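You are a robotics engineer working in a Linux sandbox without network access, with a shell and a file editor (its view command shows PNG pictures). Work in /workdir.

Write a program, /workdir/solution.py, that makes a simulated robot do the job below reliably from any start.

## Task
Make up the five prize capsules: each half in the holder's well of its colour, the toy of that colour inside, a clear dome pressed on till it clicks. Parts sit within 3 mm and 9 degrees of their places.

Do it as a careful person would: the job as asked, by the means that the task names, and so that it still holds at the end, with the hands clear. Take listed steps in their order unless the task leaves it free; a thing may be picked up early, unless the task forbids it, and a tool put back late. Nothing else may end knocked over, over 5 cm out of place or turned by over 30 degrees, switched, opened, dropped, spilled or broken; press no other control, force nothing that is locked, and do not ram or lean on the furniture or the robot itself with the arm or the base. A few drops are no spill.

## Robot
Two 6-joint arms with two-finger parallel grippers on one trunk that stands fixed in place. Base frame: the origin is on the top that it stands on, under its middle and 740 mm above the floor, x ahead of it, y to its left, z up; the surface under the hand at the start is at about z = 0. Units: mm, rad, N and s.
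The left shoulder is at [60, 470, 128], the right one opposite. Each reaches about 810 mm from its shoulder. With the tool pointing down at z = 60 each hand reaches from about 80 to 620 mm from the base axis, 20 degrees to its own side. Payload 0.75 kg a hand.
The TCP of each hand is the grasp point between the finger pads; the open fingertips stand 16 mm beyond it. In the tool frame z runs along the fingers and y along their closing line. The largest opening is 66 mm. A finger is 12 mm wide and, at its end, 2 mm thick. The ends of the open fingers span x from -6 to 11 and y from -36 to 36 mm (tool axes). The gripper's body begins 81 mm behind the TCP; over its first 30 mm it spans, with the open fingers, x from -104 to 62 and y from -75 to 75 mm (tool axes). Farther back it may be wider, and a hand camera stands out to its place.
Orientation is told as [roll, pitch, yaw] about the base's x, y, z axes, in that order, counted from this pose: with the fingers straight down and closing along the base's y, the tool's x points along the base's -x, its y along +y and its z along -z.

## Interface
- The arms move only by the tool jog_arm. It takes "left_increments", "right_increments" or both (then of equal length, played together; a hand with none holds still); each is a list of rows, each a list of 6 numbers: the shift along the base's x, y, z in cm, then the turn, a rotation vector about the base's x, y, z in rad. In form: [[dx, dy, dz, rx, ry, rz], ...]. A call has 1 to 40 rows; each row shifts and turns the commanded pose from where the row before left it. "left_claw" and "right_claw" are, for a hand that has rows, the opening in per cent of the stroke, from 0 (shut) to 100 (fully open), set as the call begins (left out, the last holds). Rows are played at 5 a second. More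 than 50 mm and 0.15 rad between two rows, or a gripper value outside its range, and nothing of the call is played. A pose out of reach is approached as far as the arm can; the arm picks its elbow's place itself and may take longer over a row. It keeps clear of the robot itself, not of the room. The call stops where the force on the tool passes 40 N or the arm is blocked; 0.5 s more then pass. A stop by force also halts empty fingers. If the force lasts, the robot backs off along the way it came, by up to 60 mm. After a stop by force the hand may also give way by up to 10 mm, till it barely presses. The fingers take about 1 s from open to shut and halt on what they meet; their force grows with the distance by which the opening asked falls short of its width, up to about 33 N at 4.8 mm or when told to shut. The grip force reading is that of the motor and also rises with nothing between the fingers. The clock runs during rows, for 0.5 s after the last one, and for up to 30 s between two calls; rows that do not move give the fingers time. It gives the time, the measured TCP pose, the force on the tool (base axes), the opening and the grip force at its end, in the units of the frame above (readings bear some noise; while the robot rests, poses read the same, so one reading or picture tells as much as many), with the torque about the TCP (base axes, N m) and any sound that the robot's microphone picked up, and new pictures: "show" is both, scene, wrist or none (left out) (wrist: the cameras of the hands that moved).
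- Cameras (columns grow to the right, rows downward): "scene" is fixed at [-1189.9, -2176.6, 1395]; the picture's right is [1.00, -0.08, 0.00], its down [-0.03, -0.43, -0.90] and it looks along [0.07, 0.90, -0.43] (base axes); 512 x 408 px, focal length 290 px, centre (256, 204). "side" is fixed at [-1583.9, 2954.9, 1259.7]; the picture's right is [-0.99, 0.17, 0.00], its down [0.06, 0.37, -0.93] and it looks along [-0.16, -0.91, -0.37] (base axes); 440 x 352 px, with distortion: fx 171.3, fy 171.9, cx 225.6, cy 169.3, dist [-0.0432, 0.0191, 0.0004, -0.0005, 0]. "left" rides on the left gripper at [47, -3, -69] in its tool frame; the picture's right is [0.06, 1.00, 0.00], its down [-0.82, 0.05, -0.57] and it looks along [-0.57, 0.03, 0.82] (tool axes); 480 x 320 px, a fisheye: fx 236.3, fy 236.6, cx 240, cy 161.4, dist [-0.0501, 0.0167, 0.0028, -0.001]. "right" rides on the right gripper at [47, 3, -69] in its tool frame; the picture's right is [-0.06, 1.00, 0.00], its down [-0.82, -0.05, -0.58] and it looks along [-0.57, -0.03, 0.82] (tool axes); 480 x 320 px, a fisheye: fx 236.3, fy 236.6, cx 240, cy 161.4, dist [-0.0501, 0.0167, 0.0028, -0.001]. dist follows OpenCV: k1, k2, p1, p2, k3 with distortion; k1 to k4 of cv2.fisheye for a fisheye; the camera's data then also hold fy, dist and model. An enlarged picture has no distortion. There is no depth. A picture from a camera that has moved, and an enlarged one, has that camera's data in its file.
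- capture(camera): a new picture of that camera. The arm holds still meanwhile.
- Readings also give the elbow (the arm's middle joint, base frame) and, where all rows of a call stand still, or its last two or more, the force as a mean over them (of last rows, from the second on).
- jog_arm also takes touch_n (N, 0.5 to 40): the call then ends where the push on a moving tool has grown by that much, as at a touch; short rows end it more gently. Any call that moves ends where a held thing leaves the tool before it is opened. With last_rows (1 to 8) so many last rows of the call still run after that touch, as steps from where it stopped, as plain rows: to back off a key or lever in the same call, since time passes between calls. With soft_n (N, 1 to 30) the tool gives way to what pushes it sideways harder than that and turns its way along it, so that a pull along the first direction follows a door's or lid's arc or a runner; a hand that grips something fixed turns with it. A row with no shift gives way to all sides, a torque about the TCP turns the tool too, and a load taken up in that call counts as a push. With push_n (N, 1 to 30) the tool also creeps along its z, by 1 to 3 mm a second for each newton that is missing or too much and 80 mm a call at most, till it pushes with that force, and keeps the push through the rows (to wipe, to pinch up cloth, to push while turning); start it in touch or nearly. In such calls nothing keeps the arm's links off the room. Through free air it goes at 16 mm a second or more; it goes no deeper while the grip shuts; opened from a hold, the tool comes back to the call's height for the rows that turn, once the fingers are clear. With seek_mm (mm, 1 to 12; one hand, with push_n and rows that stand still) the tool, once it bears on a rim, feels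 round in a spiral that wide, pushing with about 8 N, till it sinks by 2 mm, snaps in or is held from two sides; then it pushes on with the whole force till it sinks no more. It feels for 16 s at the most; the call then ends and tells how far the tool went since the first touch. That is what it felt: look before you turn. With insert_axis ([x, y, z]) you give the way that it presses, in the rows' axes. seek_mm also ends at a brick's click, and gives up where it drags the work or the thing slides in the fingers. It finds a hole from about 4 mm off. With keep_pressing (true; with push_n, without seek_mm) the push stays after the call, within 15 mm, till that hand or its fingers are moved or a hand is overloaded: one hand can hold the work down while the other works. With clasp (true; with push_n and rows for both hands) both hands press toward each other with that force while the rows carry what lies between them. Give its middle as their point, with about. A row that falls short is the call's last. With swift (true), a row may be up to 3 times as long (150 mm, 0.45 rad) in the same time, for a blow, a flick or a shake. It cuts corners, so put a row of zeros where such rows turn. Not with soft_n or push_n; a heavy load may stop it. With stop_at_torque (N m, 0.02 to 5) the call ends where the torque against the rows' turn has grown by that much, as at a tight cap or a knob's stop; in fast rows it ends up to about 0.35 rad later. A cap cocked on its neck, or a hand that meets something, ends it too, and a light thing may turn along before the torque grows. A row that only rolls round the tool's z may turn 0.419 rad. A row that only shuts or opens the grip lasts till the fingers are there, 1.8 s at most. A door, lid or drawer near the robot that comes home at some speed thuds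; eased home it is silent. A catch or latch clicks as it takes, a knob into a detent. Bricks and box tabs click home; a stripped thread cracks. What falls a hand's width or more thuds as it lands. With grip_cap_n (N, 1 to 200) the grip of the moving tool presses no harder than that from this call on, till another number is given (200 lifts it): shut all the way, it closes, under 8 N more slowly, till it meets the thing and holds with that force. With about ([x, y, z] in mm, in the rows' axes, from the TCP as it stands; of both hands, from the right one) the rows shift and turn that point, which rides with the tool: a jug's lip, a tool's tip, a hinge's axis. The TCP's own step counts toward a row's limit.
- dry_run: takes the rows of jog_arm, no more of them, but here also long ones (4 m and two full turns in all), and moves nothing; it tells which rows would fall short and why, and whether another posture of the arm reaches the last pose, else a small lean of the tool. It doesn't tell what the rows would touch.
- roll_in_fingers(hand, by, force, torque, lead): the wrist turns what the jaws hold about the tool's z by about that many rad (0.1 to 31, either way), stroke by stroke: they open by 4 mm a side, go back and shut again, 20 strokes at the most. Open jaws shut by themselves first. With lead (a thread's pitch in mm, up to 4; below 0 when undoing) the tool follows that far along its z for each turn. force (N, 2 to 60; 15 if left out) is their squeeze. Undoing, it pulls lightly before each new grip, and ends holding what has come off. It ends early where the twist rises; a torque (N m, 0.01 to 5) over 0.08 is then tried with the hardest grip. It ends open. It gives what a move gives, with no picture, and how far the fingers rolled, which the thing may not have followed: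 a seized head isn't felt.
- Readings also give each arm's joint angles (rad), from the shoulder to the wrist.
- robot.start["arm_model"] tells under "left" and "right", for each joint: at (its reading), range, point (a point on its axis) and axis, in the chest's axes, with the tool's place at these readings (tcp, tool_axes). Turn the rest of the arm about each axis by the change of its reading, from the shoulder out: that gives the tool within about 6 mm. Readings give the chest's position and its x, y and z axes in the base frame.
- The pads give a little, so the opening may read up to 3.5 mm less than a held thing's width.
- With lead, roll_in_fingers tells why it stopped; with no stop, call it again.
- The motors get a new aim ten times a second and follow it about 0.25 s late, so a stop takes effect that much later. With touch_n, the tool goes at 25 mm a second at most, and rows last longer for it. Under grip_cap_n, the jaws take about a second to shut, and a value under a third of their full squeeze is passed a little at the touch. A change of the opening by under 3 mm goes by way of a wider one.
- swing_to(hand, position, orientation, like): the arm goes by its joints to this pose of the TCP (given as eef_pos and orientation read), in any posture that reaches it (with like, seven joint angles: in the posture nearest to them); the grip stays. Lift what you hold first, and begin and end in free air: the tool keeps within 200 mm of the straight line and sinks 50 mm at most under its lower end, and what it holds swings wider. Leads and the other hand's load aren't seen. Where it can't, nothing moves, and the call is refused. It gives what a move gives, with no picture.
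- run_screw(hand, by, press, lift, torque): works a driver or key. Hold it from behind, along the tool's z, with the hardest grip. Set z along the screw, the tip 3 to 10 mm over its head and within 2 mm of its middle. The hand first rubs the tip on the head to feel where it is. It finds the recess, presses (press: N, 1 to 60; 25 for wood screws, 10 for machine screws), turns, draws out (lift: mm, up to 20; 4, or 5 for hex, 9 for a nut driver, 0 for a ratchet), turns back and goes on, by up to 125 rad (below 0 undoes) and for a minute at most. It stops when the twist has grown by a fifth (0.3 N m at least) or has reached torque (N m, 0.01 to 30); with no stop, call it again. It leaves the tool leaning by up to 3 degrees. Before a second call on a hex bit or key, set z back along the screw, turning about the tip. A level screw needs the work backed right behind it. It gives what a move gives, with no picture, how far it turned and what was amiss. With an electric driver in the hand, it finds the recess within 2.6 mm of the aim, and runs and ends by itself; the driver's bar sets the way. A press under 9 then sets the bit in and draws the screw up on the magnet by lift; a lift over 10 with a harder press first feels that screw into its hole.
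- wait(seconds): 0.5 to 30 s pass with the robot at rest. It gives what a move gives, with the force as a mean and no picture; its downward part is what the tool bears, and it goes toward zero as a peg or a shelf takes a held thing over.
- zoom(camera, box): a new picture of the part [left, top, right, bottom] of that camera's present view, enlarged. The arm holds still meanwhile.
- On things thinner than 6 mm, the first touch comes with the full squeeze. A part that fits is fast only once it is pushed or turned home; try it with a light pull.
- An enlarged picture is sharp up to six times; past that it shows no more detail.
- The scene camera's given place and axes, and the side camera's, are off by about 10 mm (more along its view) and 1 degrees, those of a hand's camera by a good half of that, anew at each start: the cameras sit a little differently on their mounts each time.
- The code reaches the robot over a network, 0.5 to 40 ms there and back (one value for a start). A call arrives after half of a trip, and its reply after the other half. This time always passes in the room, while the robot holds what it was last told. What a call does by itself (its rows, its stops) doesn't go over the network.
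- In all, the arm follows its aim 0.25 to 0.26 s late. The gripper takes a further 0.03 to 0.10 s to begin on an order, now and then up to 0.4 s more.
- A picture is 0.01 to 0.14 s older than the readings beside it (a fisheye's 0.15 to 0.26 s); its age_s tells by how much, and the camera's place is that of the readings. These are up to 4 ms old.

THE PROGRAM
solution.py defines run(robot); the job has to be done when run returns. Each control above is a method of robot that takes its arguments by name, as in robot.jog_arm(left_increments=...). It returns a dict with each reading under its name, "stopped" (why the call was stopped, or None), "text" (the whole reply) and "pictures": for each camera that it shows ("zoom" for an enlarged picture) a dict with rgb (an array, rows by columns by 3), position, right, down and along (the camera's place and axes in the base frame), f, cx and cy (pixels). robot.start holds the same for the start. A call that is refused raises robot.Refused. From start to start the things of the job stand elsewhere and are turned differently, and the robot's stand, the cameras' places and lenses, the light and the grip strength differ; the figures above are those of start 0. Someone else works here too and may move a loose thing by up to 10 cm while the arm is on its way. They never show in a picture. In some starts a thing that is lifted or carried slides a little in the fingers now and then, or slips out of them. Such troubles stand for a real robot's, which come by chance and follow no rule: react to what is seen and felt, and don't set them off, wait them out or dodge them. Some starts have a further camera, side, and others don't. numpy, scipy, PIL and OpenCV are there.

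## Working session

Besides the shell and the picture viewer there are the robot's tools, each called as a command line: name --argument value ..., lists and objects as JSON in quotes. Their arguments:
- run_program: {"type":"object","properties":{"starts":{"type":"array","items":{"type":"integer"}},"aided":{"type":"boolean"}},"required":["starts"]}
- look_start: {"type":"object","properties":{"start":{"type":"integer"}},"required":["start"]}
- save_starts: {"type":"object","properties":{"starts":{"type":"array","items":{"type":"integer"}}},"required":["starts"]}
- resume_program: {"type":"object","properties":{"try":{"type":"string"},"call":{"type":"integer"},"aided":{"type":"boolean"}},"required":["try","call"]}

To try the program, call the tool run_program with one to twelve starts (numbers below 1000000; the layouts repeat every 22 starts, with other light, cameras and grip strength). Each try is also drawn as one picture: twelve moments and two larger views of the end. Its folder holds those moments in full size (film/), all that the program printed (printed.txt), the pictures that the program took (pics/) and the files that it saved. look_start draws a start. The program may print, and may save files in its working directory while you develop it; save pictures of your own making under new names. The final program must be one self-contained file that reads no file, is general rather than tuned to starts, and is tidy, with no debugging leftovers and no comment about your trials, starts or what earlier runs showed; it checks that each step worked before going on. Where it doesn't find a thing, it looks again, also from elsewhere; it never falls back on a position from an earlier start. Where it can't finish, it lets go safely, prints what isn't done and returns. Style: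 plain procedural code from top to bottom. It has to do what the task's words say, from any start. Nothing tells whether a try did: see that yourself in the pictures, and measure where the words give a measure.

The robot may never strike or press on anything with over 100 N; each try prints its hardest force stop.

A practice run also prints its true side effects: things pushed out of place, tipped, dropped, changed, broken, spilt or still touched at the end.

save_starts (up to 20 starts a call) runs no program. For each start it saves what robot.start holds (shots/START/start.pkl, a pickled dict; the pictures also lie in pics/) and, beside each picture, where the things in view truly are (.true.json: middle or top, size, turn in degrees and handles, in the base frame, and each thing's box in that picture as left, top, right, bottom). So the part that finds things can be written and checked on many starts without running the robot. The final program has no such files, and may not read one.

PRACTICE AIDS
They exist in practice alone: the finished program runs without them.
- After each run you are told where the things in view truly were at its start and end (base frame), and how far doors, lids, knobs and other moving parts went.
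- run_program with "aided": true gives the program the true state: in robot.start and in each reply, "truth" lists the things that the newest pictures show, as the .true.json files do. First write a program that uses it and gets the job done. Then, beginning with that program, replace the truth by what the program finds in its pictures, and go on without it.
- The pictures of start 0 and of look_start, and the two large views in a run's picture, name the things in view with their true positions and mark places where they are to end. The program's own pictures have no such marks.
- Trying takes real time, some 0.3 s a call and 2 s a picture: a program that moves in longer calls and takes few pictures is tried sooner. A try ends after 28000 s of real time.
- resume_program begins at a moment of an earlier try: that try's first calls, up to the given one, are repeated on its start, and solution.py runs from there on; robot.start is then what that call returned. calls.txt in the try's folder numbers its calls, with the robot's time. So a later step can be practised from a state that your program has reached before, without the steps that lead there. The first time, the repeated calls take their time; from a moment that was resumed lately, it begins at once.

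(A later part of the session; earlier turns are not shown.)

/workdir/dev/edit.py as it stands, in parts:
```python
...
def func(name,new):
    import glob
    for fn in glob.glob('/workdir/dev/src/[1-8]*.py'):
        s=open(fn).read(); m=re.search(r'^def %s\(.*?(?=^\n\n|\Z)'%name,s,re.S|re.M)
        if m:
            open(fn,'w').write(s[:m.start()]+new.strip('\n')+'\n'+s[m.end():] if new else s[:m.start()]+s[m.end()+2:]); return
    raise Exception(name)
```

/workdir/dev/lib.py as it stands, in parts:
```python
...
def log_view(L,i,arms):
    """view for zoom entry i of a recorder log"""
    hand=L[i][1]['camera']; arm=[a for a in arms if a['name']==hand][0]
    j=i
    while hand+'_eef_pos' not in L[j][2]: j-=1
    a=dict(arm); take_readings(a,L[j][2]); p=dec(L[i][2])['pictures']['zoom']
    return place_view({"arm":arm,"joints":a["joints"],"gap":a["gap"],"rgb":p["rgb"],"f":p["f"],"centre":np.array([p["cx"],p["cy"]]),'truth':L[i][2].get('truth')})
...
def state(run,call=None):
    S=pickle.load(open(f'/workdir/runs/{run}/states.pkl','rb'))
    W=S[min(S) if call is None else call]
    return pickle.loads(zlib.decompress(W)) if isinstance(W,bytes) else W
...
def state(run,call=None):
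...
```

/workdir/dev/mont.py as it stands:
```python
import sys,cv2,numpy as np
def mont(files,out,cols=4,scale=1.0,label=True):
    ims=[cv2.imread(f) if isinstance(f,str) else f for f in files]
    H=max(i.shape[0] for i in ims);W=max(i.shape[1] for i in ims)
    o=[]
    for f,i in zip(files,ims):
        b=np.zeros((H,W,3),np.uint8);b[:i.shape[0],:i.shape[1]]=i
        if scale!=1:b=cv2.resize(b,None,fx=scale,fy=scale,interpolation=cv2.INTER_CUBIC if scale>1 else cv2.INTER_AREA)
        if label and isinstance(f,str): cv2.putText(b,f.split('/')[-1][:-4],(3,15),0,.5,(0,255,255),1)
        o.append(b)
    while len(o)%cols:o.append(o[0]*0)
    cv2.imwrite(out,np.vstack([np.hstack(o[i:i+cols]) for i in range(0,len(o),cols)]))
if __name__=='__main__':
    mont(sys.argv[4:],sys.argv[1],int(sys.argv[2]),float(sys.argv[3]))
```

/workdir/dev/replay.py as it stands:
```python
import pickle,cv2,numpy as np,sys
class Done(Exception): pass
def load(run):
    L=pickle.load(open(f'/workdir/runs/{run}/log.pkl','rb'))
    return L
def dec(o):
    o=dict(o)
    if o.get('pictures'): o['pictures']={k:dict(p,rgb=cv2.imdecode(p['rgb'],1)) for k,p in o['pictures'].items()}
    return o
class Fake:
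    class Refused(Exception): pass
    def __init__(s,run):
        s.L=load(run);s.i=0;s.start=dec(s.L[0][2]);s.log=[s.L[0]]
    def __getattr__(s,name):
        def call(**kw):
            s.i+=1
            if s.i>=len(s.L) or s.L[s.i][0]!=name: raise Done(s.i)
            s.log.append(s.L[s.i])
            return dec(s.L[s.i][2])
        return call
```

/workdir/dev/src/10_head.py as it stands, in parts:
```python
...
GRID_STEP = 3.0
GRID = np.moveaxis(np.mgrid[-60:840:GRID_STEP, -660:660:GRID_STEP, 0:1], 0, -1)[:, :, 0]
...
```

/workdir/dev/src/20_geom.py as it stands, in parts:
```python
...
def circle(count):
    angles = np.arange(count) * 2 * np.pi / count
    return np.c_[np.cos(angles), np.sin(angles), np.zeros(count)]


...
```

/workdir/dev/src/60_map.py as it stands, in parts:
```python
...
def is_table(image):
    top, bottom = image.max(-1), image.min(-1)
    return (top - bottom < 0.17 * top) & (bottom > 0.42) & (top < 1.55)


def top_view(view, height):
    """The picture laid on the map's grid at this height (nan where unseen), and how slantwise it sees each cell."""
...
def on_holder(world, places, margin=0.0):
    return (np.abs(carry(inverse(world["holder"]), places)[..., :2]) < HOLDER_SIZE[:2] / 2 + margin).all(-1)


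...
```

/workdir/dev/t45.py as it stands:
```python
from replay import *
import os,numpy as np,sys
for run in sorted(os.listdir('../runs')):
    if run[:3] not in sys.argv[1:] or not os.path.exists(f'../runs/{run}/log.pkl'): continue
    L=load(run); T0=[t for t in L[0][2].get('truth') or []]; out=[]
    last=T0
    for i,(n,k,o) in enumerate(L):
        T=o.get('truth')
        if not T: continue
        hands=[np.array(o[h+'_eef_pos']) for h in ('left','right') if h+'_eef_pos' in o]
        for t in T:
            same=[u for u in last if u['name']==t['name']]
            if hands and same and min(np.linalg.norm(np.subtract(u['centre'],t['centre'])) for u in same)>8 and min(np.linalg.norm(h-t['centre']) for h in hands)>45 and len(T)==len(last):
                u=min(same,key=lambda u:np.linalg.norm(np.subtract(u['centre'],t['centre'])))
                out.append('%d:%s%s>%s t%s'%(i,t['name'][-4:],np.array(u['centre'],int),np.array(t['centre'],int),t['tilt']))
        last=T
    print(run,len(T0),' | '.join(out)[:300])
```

```bash
cd /workdir/dev; cat sm; cat t30.py; cat src/90_rec.py; cat lib.py; python3 t45.py 021; python3 t47.py 021
```

```text
#!/bin/bash
# summary of anything unusual in runs
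for r in "$@"; do echo "== $(basename $r)"; awk '/=========/{k=$4" "$5; sub(/^\[/,"",$1)} /TROUBLE|SHORT|close_on -> False|visit_part -> False|line_up -> False|find_holder|press_with|review_well ->|measure_held -> False|see_seat -> None|Traceback/{l=$0; sub(/^\[[0-9]+\] */,"",l); sub(/fit_part TROUBLE/,"T:",l); sub(/ P\[.*/,"",l); gsub(/ -> /,">",l); if(k!=p){printf "%s  %s:",(p?"\n":""),k; p=k}; printf " %s%s",$1,substr(l,1,34)} /!.*(passed|blocked|left the)/{printf " %s!%s",$1,substr($0,index($0,"):")+2,25)} END{if(p)print ""}' $r/dbg.txt | cut -c1-${W:-420}; done
exec(open('lib.py').read())
run,a,b=sys.argv[1],int(sys.argv[2]),int(sys.argv[3])
L=load(run); arms=state(run)['arms']
for i in range(a,b+1):
    n,kw,o=L[i]
    if n!='jog_arm': print(i,n); continue
    h='left' if 'left_increments' in kw else 'right'
    arm=[x for x in arms if x['name']==h][0]; take_readings(arm,o)
    r=np.array(kw[h+'_increments'])
    print(i,h[0],len(r),(r.sum(0)*[10,10,10,57,57,57]).round(1),{k[-7:]:round(v,1) for k,v in kw.items() if 'incr' not in k},'tip',carry(tool_pose(arm),TIP).round(1),'F',o[h+'_wrist_force'],'gap',o[h+'_finger_gap'],'q',arm['joints'].round(2) if len(sys.argv)>4 else '',[(t['name'][-4:],t['centre'],t['tilt']) for t in (o.get('truth') or []) if 'holder' not in t['name'] and np.hypot(*(t['centre']-carry(tool_pose(arm),TIP))[:2])<22],str(o['stopped'])[:50] if o['stopped'] else '')


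# ================= development recorder =================
import pickle as _pickle, time as _time, sys as _sys, traceback as _tb
class _Rec:
    def __init__(s, robot):
        s._r = robot; s.start = robot.start; s.Refused = robot.Refused; s.log = []
        s._add('start', {}, robot.start)
    def _add(s, name, kw, o):
        o2 = dict(o)
        if o.get('pictures'):
            o2['pictures'] = {k: dict(p, rgb=cv2.imencode('.png', p['rgb'], [cv2.IMWRITE_PNG_COMPRESSION, 1])[1]) for k, p in o['pictures'].items()}
        s.log.append((name, kw, o2))
        if o.get('stopped') or o.get('heard'): dbg('   !', str(o.get('stopped'))[:130], '| heard', o.get('heard'))
    def __getattr__(s, name):
        def call(**kw):
            o = getattr(s._r, name)(**kw); s._add(name, kw, o); return o
        return call
_DBG = []
_REC = [None]
def _fmt(x):
    if isinstance(x, np.ndarray):
        if x.shape == (4, 4): return 'P' + _fmt(x[:3, 3]) + 'tilt%.1f' % np.degrees(np.arccos(min(1, abs(x[2, 2]))))
        return np.array2string(x, precision=1, suppress_small=True, max_line_width=200, separator=',').replace(' ', '') if x.size < 13 else 'arr%s' % (x.shape,)
    if isinstance(x, (float, np.floating)): return '%.2f' % x
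    if isinstance(x, dict):
        if 'shoulder' in x: return x['name']
        if 'wells' in x or 'rgb' in x or 'walls' in x: return ''
        return '{' + ' '.join('%s=%s' % (k, _fmt(v)) for k, v in x.items() if k not in ('outline', 'grips')) + '}'
    if isinstance(x, (list, tuple)): return '(' + ' '.join(_fmt(v) for v in x) + ')'
    if hasattr(x, 'start'): return ''
    return str(x)
def _n(): return len(_REC[0].log) - 1 if _REC[0] else 0
def dbg(*a): _DBG.append('[%d] %s' % (_n(), ' '.join(_fmt(x) for x in a)))
def _trace(name, before=None, after=None):
    f = globals()[name]
    def g(*a, **k):
        if before: dbg(name, *before(*a, **k))
        try: r = f(*a, **k)
        except Trouble as e:
            if before: dbg(name, 'TROUBLE', e)
            raise
        if after: dbg(name, '->', *after(r, *a, **k))
        return r
    globals()[name] = g
def _truth(place, name=''):
    for _, _, o in _REC[0].log[::-1]:
        if o.get('truth'): return [(t['name'][-4:], np.array(t['centre']), t['yaw'], t['tilt']) for t in o['truth'] if np.hypot(*(np.array(t['centre']) - place)[:2]) < 25 and 'holder' not in t['name']]
    return ''
def _set(r, *a):
    return [r['holder'], [np.degrees(arm['errors'][:8]) for arm in r['arms']], [len(arm['sightings']) for arm in r['arms']],
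            '\n', [(p['kind'], p['colour'], p['place'][:2].round()) for p in r['parts']]]
_trace('set_up', after=_set)
_STATES, _FITS, _MOVES = {}, [], []
def _now():
    return [o['time'] for _, _, o in _REC[0].log if 'time' in o][-1]
def _fp(r, w, k, well):
    _STATES[_n()] = __import__('zlib').compress(_pickle.dumps(w), 1)
    return ['=========', k, w['order'][well], 't=%.0f' % _now()]
_trace('fit_part', _fp, lambda r, *a: ['DONE'])
def _fr(r, v, s, g, play, axes=np.eye(3)):
    _FITS.append((_n(), 'half' if s is SHAPES['half'] else 'dome', g, play, axes, r))
    return [r[1], r[0], 'd', (r[0] - g)[:3, 3]]
_trace('plan_grip', after=lambda r, w, p, *a: [p['place'], r['arm'], 'lean %.2f roll %.2f' % (np.arcsin(abs(r['hold'][2, 0])), np.arcsin(r['hold'][1, 2])), 'twist %.2f' % wrap(r['yaw'] - bearing(r['arm'], p['place'])), r['direct'], r['cost']])
_trace('fit_round', after=_fr)
_trace('measure_part', after=lambda r, ro, arm, p, play: [r, p['place'], _truth(p['place'])])
_trace('visit_part', after=lambda r, *a: [r])
_trace('close_on', after=lambda r, ro, w, p, plan: [r, plan['arm']['gap']] + ([plan['arm']['held']['hold']] if r else []))
_trace('measure_held', after=lambda r, ro, arm: [r, arm['held']['hold']])
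_trace('lower_to', after=lambda r, ro, arm, place, yaw: [held_foot(arm) - place])
_trace('press_down', after=lambda r, ro, arm, place, yaw, f: [f, tool_pose(arm) @ arm['held']['hold'], place])
_trace('seen_in_well', after=lambda r, ro, w, arm, well, foot, play: [r, foot, _truth(foot)])
_trace('put_down', lambda *a: [])
_trace('line_up', after=lambda r, *a: [r is not None])
_trace('review_well', lambda *a: [], lambda r, ro, w, well: [w['wells'][well]])
_trace('press_with_fingertips', lambda *a: [])
_trace('see_seat', after=lambda r, ro, w, arm, well: [r if r is None else r - seat_of(w, arm['held']['kind'], well)])
_trace('held_outline', after=lambda r, *a: [r if r is None else np.sort(r[:, 0])[[0, -1]]])
_trace('settle', after=lambda r, ro, arm, goal, *a: [tip_error(arm, goal), 'spare %d' % spare_reach(arm, goal)])
_trace("follow_hints", after=lambda r, ro, w: [sum(p["kind"] == "dome" for p in w["parts"])])
_trace('look_round', lambda r, w, p, *a, **k: [p])
_trace('find_holder_again', lambda *a: [])
_move = move
def move(robot, arm, goal, *a, **k):
    s = tool_pose(arm); r = _move(robot, arm, goal, *a, **k)
    _MOVES.append((_n(), arm['name'], s[:3, 3], goal[:3, 3], -tip_error(arm, goal), bool(r['stopped']), spare_reach(arm, goal)))
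    if not r['stopped'] and 'touch_n' not in k and np.linalg.norm(tip_error(arm, goal)) > 20: dbg('   SHORT', goal, -tip_error(arm, goal), r['text'][-150:])
    return r
_run = run
def run(robot):
    r = _REC[0] = _Rec(robot); t0 = _time.time(); c0 = _time.process_time()
    try:
        _run(r)
    except Exception:
        dbg(_tb.format_exc()); print('CRASH', _tb.format_exc()[-300:])
    finally:
        dbg('real', _time.time() - t0, 'cpu', _time.process_time() - c0)
        if type(robot).__name__ != 'Fake':
            _pickle.dump(r.log, open('log.pkl', 'wb')); _pickle.dump(_STATES, open('states.pkl', 'wb')); _pickle.dump(_FITS, open('fits.pkl', 'wb')); _pickle.dump(_MOVES, open('moves.pkl', 'wb')); open('dbg.txt', 'w').write('\n'.join(_DBG) + '\n')
import glob,sys,numpy as np
for _f in sorted(glob.glob('/workdir/dev/src/[1-8]*.py')):
    exec(compile(open(_f).read(),_f,'exec'))
from replay import *
from mont import mont
def dbg(*a):
    print(' '.join(np.array2string(x, precision=2, suppress_small=True, max_line_width=200) if isinstance(x, np.ndarray) else ('%.2f' % x if isinstance(x, float) else str(x)) for x in a))
np.set_printoptions(precision=2,suppress=True,linewidth=200)
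def log_view(L,i,arms):
    """view for zoom entry i of a recorder log"""
    hand=L[i][1]['camera']; arm=[a for a in arms if a['name']==hand][0]
    j=i
    while hand+'_eef_pos' not in L[j][2]: j-=1
    a=dict(arm); take_readings(a,L[j][2]); p=dec(L[i][2])['pictures']['zoom']
    return place_view({"arm":arm,"joints":a["joints"],"gap":a["gap"],"rgb":p["rgb"],"f":p["f"],"centre":np.array([p["cx"],p["cy"]]),'truth':L[i][2].get('truth')})
def dots(o,uv,col=(0,0,0),r=8):
    for u in np.clip(uv,-3000,3000): cv2.circle(o,tuple(int(x) for x in (u*16).round()),r,col,-1,cv2.LINE_AA,4)
    return o
import pickle,zlib
def state(run,call=None):
    S=pickle.load(open(f'/workdir/runs/{run}/states.pkl','rb'))
    W=S[min(S) if call is None else call]
    return pickle.loads(zlib.decompress(W)) if isinstance(W,bytes) else W
def sheet(ims,name='a',cols=4,size=320):
    ims=[cv2.resize(i,(size,size),interpolation=cv2.INTER_AREA) for i in ims]
    while len(ims)%cols: ims.append(ims[0]*0)
    cv2.imwrite(f'/workdir/v/{name}.png',np.vstack([np.hstack(ims[k:k+cols]) for k in range(0,len(ims),cols)])[...,::-1])
def pic(L,i,txt=''):
    im=dec(L[i][2])['pictures']['zoom']['rgb'].copy()
    cv2.putText(im,'%d %s'%(i,txt),(5,25),0,.9,(255,255,0),2); return im
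_state=state
def state(run,call=None):
    W=_state(run,call)
    for a in W['arms']:
        if 'read' not in a:
            a['read']={k:a[k] for k in ('at','points','axes','tool')}; a['given mount']=a['given_mount']
            m=inverse(a['given_mount'])@a['mount']; a['errors']=np.r_[a['offsets'],np.zeros(6),turn_vector(m[:3,:3]),m[:3,3]]
            a['true'],a['mount']=corrected(a,a['errors']); W['old']=True
    return W
021_start27 16 
021_start31 15 110:flet[662  27 133]>[704   4 133] t0
021_start35 14 350: pig[153  61  23]>[100  82  12] t85 | 351: pig[100  82  12]>[97 88  7] t92
021_start36 15 
021_start37 16 
021_start38 16 
021_start39 15 
021_start40 16 71:dome[468  99  13]>[534  57  13] t0
021_start41 16 
021_start42 16 65:dome[191 306  13]>[239 345  13] t0 | 408:frog[295 110  33]>[295 109  25] t0
021_start43 16 
021_start44 16 383:half[318  51  36]>[317  51  28] t0
red upright ok: 10 gaps [13, 13, 14, 14, 14, 14, 14, 14, 14, 14]
     l0.00 g13 h13 late@27:230; l0.14 g15 h7; l0.28 g14 h6;
yellow upright ok: 15 gaps [13, 14, 14, 14, 15, 15, 15, 16, 16, 16, 16, 16, 16, 17, 17]
     l0.28 g17 h4; l0.28 g17 h5; l0.49 g17 h4;
green upright ok: 15 gaps [20, 20, 20, 20, 20, 20, 21, 21, 21, 21, 21, 21, 21, 22, 22]
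     l0.00 g18 h7 LIFT@35:295; l0.00 g20 h6 LIFT@43:352; l0.28 g20 h5 LIFT@39:312; l0.35 g21 h3 LIFT@39:444; l0.35 g22 h1; l0.56 g19 h2;
blue upright ok: 14 gaps [18, 18, 18, 18, 18, 18, 18, 18, 18, 18, 18, 18, 18, 18]
     l0.35 g18 h6; l0.56 g18 h2;
pink upright ok: 14 gaps [15, 15, 15, 15, 15, 15, 15, 15, 15, 15, 15, 15, 15, 19]
     l0.00 g14 h12 LIFT@35:347; l0.21 g15 h7; l0.42 g15 h1;
```

```bash
cd /workdir/dev; ./dl ../runs/021_start31 0 112 200 | head -60; grep -n "half red" ../runs/021_start31/dbg.txt; ls ../runs/021_start31 ../runs/021_start31/film
```

```text
[64] set_up -> P[277.7,-65.1,0.]tilt0.0 ([-0.5,0.1,-0.3,1.1,1.5,-4.,-0.3,0.] [-0.7,0.,-0.2,2.9,0.7,2.4,0.2,0.2]) (9 8) 
[64] fit_part ========= half red t=91
[66] fit_round -> 0.49 P[489.2,213.6,-0.8]tilt0.0 d [0.2,-2.4,-0.8]
[66] measure_part -> True [489.2,213.6,-0.8] ((dome [492.,212.,13.] -176.00 0))
[70] fit_round -> 0.12 P[609.4,-255.6,-0.8]tilt0.0 d [6.4,-3.6,-0.8]
[70] measure_part -> False [603.,-252.,0.] ()
[74] fit_round -> 0.52 P[437.6,-220.4,-0.6]tilt0.0 d [-0.4,1.6,-0.6]
[74] measure_part -> True [437.6,-220.4,-0.6] ((dome [440.,-223.,13.] -85.00 0))
[76] fit_round -> 0.49 P[461.6,-145.8,-1.]tilt0.0 d [-0.4,-1.8,-1.]
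[76] measure_part -> True [461.6,-145.8,-1.] ((dome [464.,-148.,13.] -107.00 0))
[80] fit_round -> 0.44 P[364.6,343.2,-1.4]tilt0.0 d [1.6,-1.8,-1.4]
[80] measure_part -> True [364.6,343.2,-1.4] ((dome [368.,342.,13.] -110.00 0))
[84] fit_round -> 0.19 P[87.,604.2,-1.6]tilt0.0 d [-12.,10.2,-1.6]
[84] measure_part -> False [99.,594.,0.] ()
[88] fit_round -> 0.14 P[72.4,-119.4,-1.6]tilt0.0 d [-5.6,9.6,-1.6]
[88] measure_part -> False [78.,-129.,0.] ()
[92] fit_round -> 0.11 P[63.4,63.4,-1.]tilt0.0 d [-2.6,-11.6,-1.]
[92] measure_part -> False [66.,75.,0.] ()
[94] fit_round -> 0.16 P[182.6,473.6,0.8]tilt0.0 d [-0.4,11.6,0.8]
[94] measure_part -> False [183.,462.,0.] ()
[98] fit_round -> 0.10 P[209.,-154.2,-3.]tilt0.0 d [11.,-13.2,-3.]
[98] measure_part -> False [198.,-141.,0.] ()
[102] fit_round -> 0.11 P[99.4,114.,2.8]tilt0.0 d [6.4,-12.,2.8]
[102] measure_part -> False [93.,126.,0.] ()
[106] fit_round -> 0.10 P[-30.8,-95.,-2.8]tilt0.0 d [-12.8,4.,-2.8]
[106] measure_part -> False [-18.,-99.,0.] ()
[110]    ! stopped in row 5 (left hand): the force on the tool passed its limit at 47 N (the readings are from after the stop); the commanded | heard None
[111]    ! stopped in row 5 (left hand): the force on the tool passed its limit at 42 N (the readings are from after the stop); the commanded | heard None
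[112]    ! stopped in row 4 (left hand): the force on the tool passed its limit at 40 N (the readings are from after the stop); the commanded | heard None
[112] fit_part TROUBLE the way was blocked
[112] review_well
2: ((toy blue [267.,182.]) (half green [404.,200.]) (half blue [378.,2.]) (toy green [390.,-88.]) (half pink [132.,65.]) (half red [105.,-80.]) (toy pink [42.,-101.]) (half yellow [453.,-411.]) (toy red [339.,-331.]) (toy yellow [298.,-279.]))
3:[64] fit_part ========= half red t=91
131:[237] fit_part ========= half red t=351
../runs/021_start31:
calls.txt
dbg.txt
film
film.png
fits.pkl
log.pkl
moves.pkl
pics
printed.txt
solution.py
states.pkl

../runs/021_start31/film:
00_0s.png
01_39s.png
02_68s.png
03_112s.png
04_164s.png
05_204s.png
06_285s.png
07_360s.png
08_503s.png
09_696s.png
10_772s.png
11_893s.png
```

```bash
cd /workdir/dev; cat > t50.py <<'E'
exec(open('lib.py').read())
run=sys.argv[1]
L=load(run); W=state(run)
print([(t['name'],t['centre'],t.get('size'),t['yaw']) for t in L[0][2]['truth']])
print(sorted([(round(s,3),p[:2]) for s,p in W['hints']],key=lambda h:-h[0]))
views=[log_view(L,i,W['arms']) for i in range(1,65) if L[i][0]=='zoom']
steepest, mosaic = np.full(GRID.shape[:2], 9.0), np.ones(GRID.shape, np.float32)
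for view in views[:16]:
    top, slant = top_view(view, 0.0)
    better = ~np.isnan(top[..., 0]) & (slant < steepest)
    steepest[better], mosaic[better] = slant[better], top[better]
im=np.clip(mosaic*130,0,255).astype(np.uint8)
for slope,d in W['tall']:
    im[np.abs(d)<=3.1]=(255,0,0) if slope else (0,0,255)
im=cv2.resize(im,None,fx=2.5,fy=2.5)
for s,p in W['hints']:
    c=((p[:2]-GRID[0,0,:2])/GRID_STEP*2.5).astype(int)
    cv2.circle(im,(int(c[1]),int(c[0])),int(s*200),(0,160,0),1)
cv2.imwrite('/workdir/v/a.png',im[::-1,::-1,::-1])
E
python3 t50.py 021_start31; grep -n "dome\b" ../runs/021_start31/dbg.txt | grep measure_part | head -20
```

```text
[('capsule holder', [280.0, -67.0, 14.0], [340.0, 90.0, 27.0], -90.0), ('capsule half', [108.0, -80.0, 16.0], [49.0, 49.0, 32.0], -33.0), ('toy car', [340.0, -333.0, 9.0], [29.0, 16.0, 18.0], -87.0), ('toy duck', [301.0, -280.0, 11.0], [30.0, 18.0, 22.0], 108.0), ('capsule half', [409.0, 203.0, 16.0], [49.0, 49.0, 32.0], 119.0), ('toy frog', [394.0, -88.0, 9.0], [23.0, 22.0, 18.0], 172.0), ('capsule half', [382.0, -4.0, 16.0], [49.0, 49.0, 32.0], 30.0), ('toy die', [271.0, 181.0, 10.0], [19.0, 19.0, 19.0], 18.0), ('capsule half', [135.0, 63.0, 16.0], [49.0, 49.0, 32.0], -133.0), ('capsule dome', [464.0, -148.0, 13.0], [49.0, 49.0, 26.0], -107.0), ('capsule dome', [604.0, -256.0, 13.0], [49.0, 49.0, 26.0], -161.0), ('capsule dome', [440.0, -223.0, 13.0], [49.0, 49.0, 26.0], -85.0), ('capsule dome', [368.0, 342.0, 13.0], [49.0, 49.0, 26.0], -110.0), ('capsule dome', [492.0, 212.0, 13.0], [49.0, 49.0, 26.0], -176.0), ('leaflet', [645.0, 36.0, 133.0], [420.0, 193.0, 265.0], -90.0)]
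[(0.119, array([489., 216.])), (0.117, array([ 603., -252.])), (0.117, array([ 438., -222.])), (0.116, array([ 462., -144.])), (0.115, array([ 462., -144.])), (0.112, array([489., 213.])), (0.11, array([ 447., -219.])), (0.102, array([ 600., -252.])), (0.097, array([ 462., -138.])), (0.095, array([ 462., -141.])), (0.088, array([363., 345.])), (0.088, array([ 438., -219.])), (0.079, array([483., 213.])), (0.078, array([ 438., -216.])), (0.068, array([363., 345.])), (0.053, array([ 99., 594.])), (0.049, array([  78., -129.])), (0.045, array([66., 75.])), (0.044, array([183., 462.])), (0.04, array([ 198., -141.])), (0.039, array([ 456., -144.])), (0.039, array([60., 66.])), (0.039, array([ 93., 126.])), (0.039, array([-18., -99.])), (0.039, array([  75., -132.])), (0.038, array([711., 231.])), (0.036, array([165., 399.]))]
5:[66] measure_part -> True [489.2,213.6,-0.8] ((dome [492.,212.,13.] -176.00 0))
9:[74] measure_part -> True [437.6,-220.4,-0.6] ((dome [440.,-223.,13.] -85.00 0))
11:[76] measure_part -> True [461.6,-145.8,-1.] ((dome [464.,-148.,13.] -107.00 0))
13:[80] measure_part -> True [364.6,343.2,-1.4] ((dome [368.,342.,13.] -110.00 0))
289:[465] measure_part -> True [364.6,343.,-1.] ((dome [368.,342.,13.] -110.00 0))
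294:[471] measure_part -> True [364.8,343.2,-0.2] ((dome [368.,342.,13.] -110.00 0))
315:[492] measure_part -> True [489.4,213.6,-1.] ((dome [492.,212.,13.] -176.00 0))
320:[497] measure_part -> True [489.6,213.6,-0.4] ((dome [492.,212.,13.] -176.00 0))
343:[525] measure_part -> True [462.,-145.6,-0.4] ((dome [464.,-148.,13.] -107.00 0))
348:[532] measure_part -> True [461.8,-145.8,-0.2] ((dome [464.,-148.,13.] -107.00 0))
369:[553] measure_part -> True [437.6,-220.2,-0.6] ((dome [440.,-223.,13.] -85.00 0))
374:[559] measure_part -> True [437.8,-220.4,0.2] ((dome [440.,-223.,13.] -85.00 0))
427:[620] measure_part -> True [620.4,-303.4,-0.4] ((dome [622.,-306.,13.] -162.00 0))
431:[623] measure_part -> True [620.6,-303.2,-0.8] ((dome [622.,-306.,13.] -162.00 0))
436:[632] measure_part -> True [620.4,-303.6,0.2] ((dome [622.,-306.,13.] -162.00 0))
```

View /workdir/v/a.png

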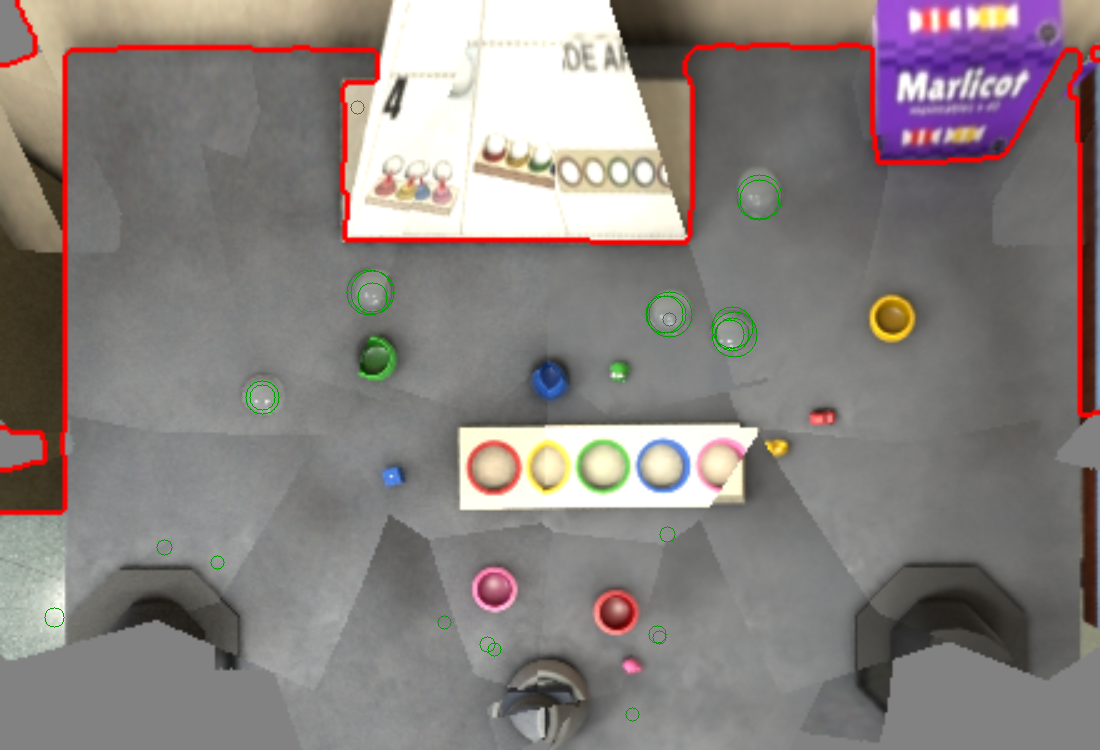

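View /workdir/runs/021_start31/film.png

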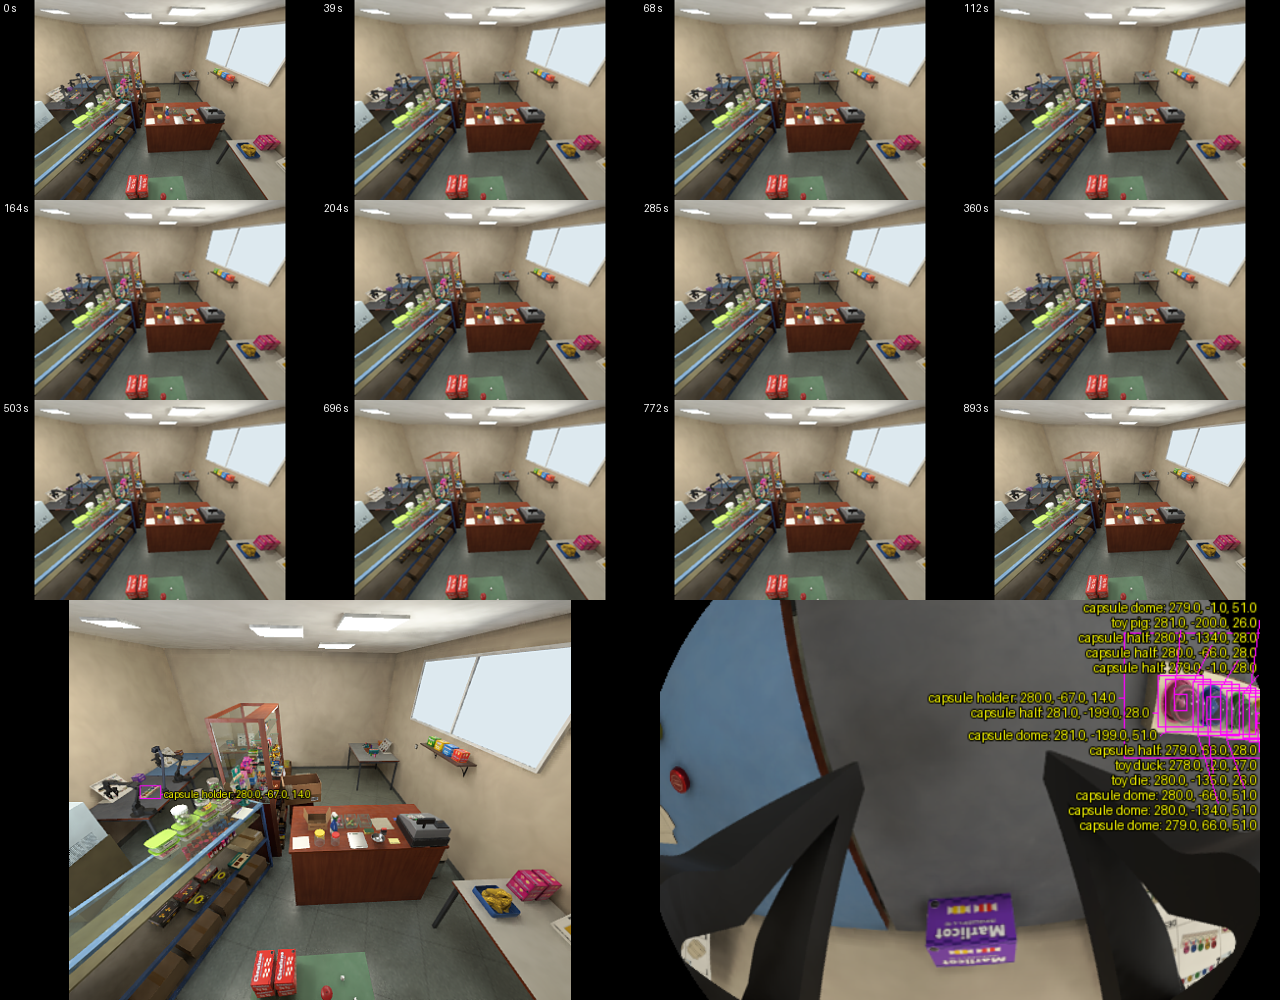

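```bash
cd /workdir/dev; cat > t51.py <<'E'
exec(open('lib.py').read())
import collections
for b in sys.argv[1:]:
  for r in sorted(glob.glob('/workdir/runs/%s_*'%b)):
    try: L=pickle.load(open(r+'/log.pkl','rb'))
    except Exception: continue
    for i,(n,kw,o) in enumerate(L):
        if o.get('stopped') and 'touch_n' not in kw and 'held thing' not in str(o['stopped']):
            h='left' if 'left_increments' in kw else 'right'
            print(r[-11:],i,h,o[h+'_eef_pos'],str(o['stopped'])[:110])
E
python3 t51.py 014 015 016 017 018 019 021 | cut -c1-200; cat t47.py; cat edit.py
```

```text
/016_start5 547 left [333.8, 40.6, 80.6] stopped in row 1 (left hand): the force on the tool passed its limit at 41 N (the readings are from after the 
/016_start8 305 left [266.9, 23.6, 81.5] stopped in row 3 (left hand): the arm was blocked (hand on something outside); the commanded pose is now the m
017_start15 599 right [136.7, 13.9, 70.1] stopped in row 4 (right hand): the force on the tool passed its limit at 41 N (the readings are from after the
021_start31 110 left [686.7, 220.5, 140.3] stopped in row 5 (left hand): the force on the tool passed its limit at 47 N (the readings are from after the 
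021_start31 111 left [688.5, 220.4, 142.1] stopped in row 5 (left hand): the force on the tool passed its limit at 42 N (the readings are from after the 
021_start31 112 left [688.4, 220.3, 141.9] stopped in row 4 (left hand): the force on the tool passed its limit at 40 N (the readings are from after the 
import re,glob,numpy as np,sys,collections
R=collections.defaultdict(list)
for f in sorted(sum([glob.glob('../runs/%s_*/dbg.txt'%a) for a in sys.argv[1:]],[])):
    ls=open(f).read().split('\n'); kind=None
    for k,l in enumerate(ls):
        m=re.search(r'========= (\w+) (\w+)',l)
        if m: kind,col=m[1],m[2]
        m=re.search(r'plan_grip -> .* lean ([\d.]+) roll (\S+)',l)
        if m: lean,roll=float(m[1]),float(m[2])
        m=re.search(r'\[(\d+)\] close_on -> (\w+) ([\d.]+)( P\[(.*?)\])?',l)
        if m and kind=='toy':
            nxt=ls[k+1:k+4]; lost=any('held thing left' in x for x in nxt)
            later=False
            for x in ls[k+1:]:
                if 'held thing left' in x: later=True
                if 'close_on' in x or '=====' in x: break
            res='MISS' if m[2]=='False' else 'LIFT' if lost else 'late' if later else ''
            R[col].append((lean,roll,float(m[3]),float(m[5].split(',')[2])-16 if m[5] else 0,res,f.split('/')[2][9:]+':'+m[1]))
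for c,v in R.items():
    plain=[x for x in v if x[0]<.1 and not x[1] and not x[4]]
    print(c,'upright ok:',len(plain),'gaps',sorted(round(x[2]) for x in plain))
    print('    ',' '.join('l%.2f%s g%.0f h%.0f%s;'%(x[0],' r%.2f'%x[1] if x[1] else '',x[2],x[3],' '+x[4]+'@'+x[5] if x[4] else '') for x in sorted(v) if x not in plain))
import re
def sub(fn,a,b,n=1):
    fn='/workdir/dev/src/'+[f for f in __import__('os').listdir('/workdir/dev/src') if f.startswith(fn)][0]
    s=open(fn).read(); assert s.count(a)>=1,(fn,a)
    if n==1: assert s.count(a)==1,(fn,a,s.count(a))
    open(fn,'w').write(s.replace(a,b))
def func(name,new):
    import glob
    for fn in glob.glob('/workdir/dev/src/[1-8]*.py'):
        s=open(fn).read(); m=re.search(r'^def %s\(.*?(?=^\n\n|\Z)'%name,s,re.S|re.M)
        if m:
            open(fn,'w').write(s[:m.start()]+new.strip('\n')+'\n'+s[m.end():] if new else s[:m.start()]+s[m.end()+2:]); return
    raise Exception(name)
```

```bash
cd /workdir/dev; cp -r src src_v3; cat > e60.py <<'E'
exec(open('/workdir/dev/edit.py').read())
func('map_tall_things', '''
def large_patches(mask):
    """The patches of a mask on the map that are larger than any part, with small holes and streaks removed."""
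    mask = cv2.morphologyEx(mask.astype(np.uint8), cv2.MORPH_CLOSE, np.ones((5, 5)))
    count, labels = cv2.connectedComponents(cv2.morphologyEx(mask, cv2.MORPH_OPEN, np.ones((5, 5))))
    return [labels == label for label in range(1, count) if (labels == label).sum() * GRID_STEP ** 2 > 70 ** 2]


def map_tall_things(world, views):
    """Distance maps of whatever else covers the table, each with its slope: white cards lean away."""
    steepest, mosaic = np.full(GRID.shape[:2], 9.0), np.ones(GRID.shape, np.float32)
    for view in views:
        top, slant = top_view(view, 0.0)
        better = ~np.isnan(top[..., 0]) & (slant < steepest)
        steepest[better], mosaic[better] = slant[better], top[better]
    covered = ~is_table(mosaic) & ~on_holder(world, GRID, 25.0)
    for x, y, radius, _ in world["fixed"] + [(*part["place"][:2], 25, 0) for part in world["parts"]]:
        covered &= np.hypot(GRID[..., 0] - x, GRID[..., 1] - y) > radius + 15
    cards = np.zeros_like(covered)
    for patch in large_patches(covered & (mosaic.min(2) > 1.3)):
        x, y = GRID[patch][:, :2].T
        cards |= (GRID[..., 0] > x.min() - 20) & (np.abs(GRID[..., 1] - (y.min() + y.max()) / 2) < np.ptp(y) / 2 + 20)
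    maps = []
    for slope, cells in ((0.0, covered & ~cards), (0.33, covered & cards)):
        mask = sum(large_patches(cells), np.zeros(cells.shape, np.uint8))
        outside, inside = (cv2.distanceTransform(each, cv2.DIST_L2, 5) for each in (1 - mask, mask))
        maps.append((slope, GRID_STEP * (np.minimum(outside, 100) - inside)))
    return maps
''')
E
python3 e60.py; cat > t52.py <<'E'
exec(open('lib.py').read())
ims=[]
runs=[r.split('/')[-1] for b in sys.argv[1:] for r in sorted(glob.glob('/workdir/runs/%s_*'%b))]
done=set()
for run in runs:
    lay=int(run.split('start')[1])%22
    if lay in done: continue
    done.add(lay)
    L=load(run); W=state(run)
    idx=[i for i in range(1,65) if L[i][0]=='zoom'][:16]
    views=[log_view(L,i,W['arms']) for i in idx]
    steepest, mosaic = np.full(GRID.shape[:2], 9.0), np.ones(GRID.shape, np.float32)
    for view in views:
        top, slant = top_view(view, 0.0)
        better = ~np.isnan(top[..., 0]) & (slant < steepest)
        steepest[better], mosaic[better] = slant[better], top[better]
    im=np.clip(mosaic*130,0,255).astype(np.uint8)
    for slope,d in map_tall_things(W,views):
        im[np.abs(d)<=3.1]=(255,0,0) if slope else (0,0,255)
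    im=np.ascontiguousarray(im[::-1,::-1]); cv2.putText(im,run[9:],(5,290),0,.7,(255,255,0),2)
    ims.append(im)
print(len(ims),sorted(done))
while len(ims)%4: ims.append(ims[0]*0)
for k in range(0,len(ims),12):
    part=ims[k:k+12]
    while len(part)%3: part.append(ims[0]*0)
    cv2.imwrite('/workdir/v/%s.png'%'ab'[k//12],np.vstack([np.hstack(part[j:j+3]) for j in range(0,len(part),3)])[...,::-1])
E
python3 t52.py 021 019 018 017
```

```text
22 [0, 1, 2, 3, 4, 5, 6, 7, 8, 9, 10, 11, 12, 13, 14, 15, 16, 17, 18, 19, 20, 21]
```

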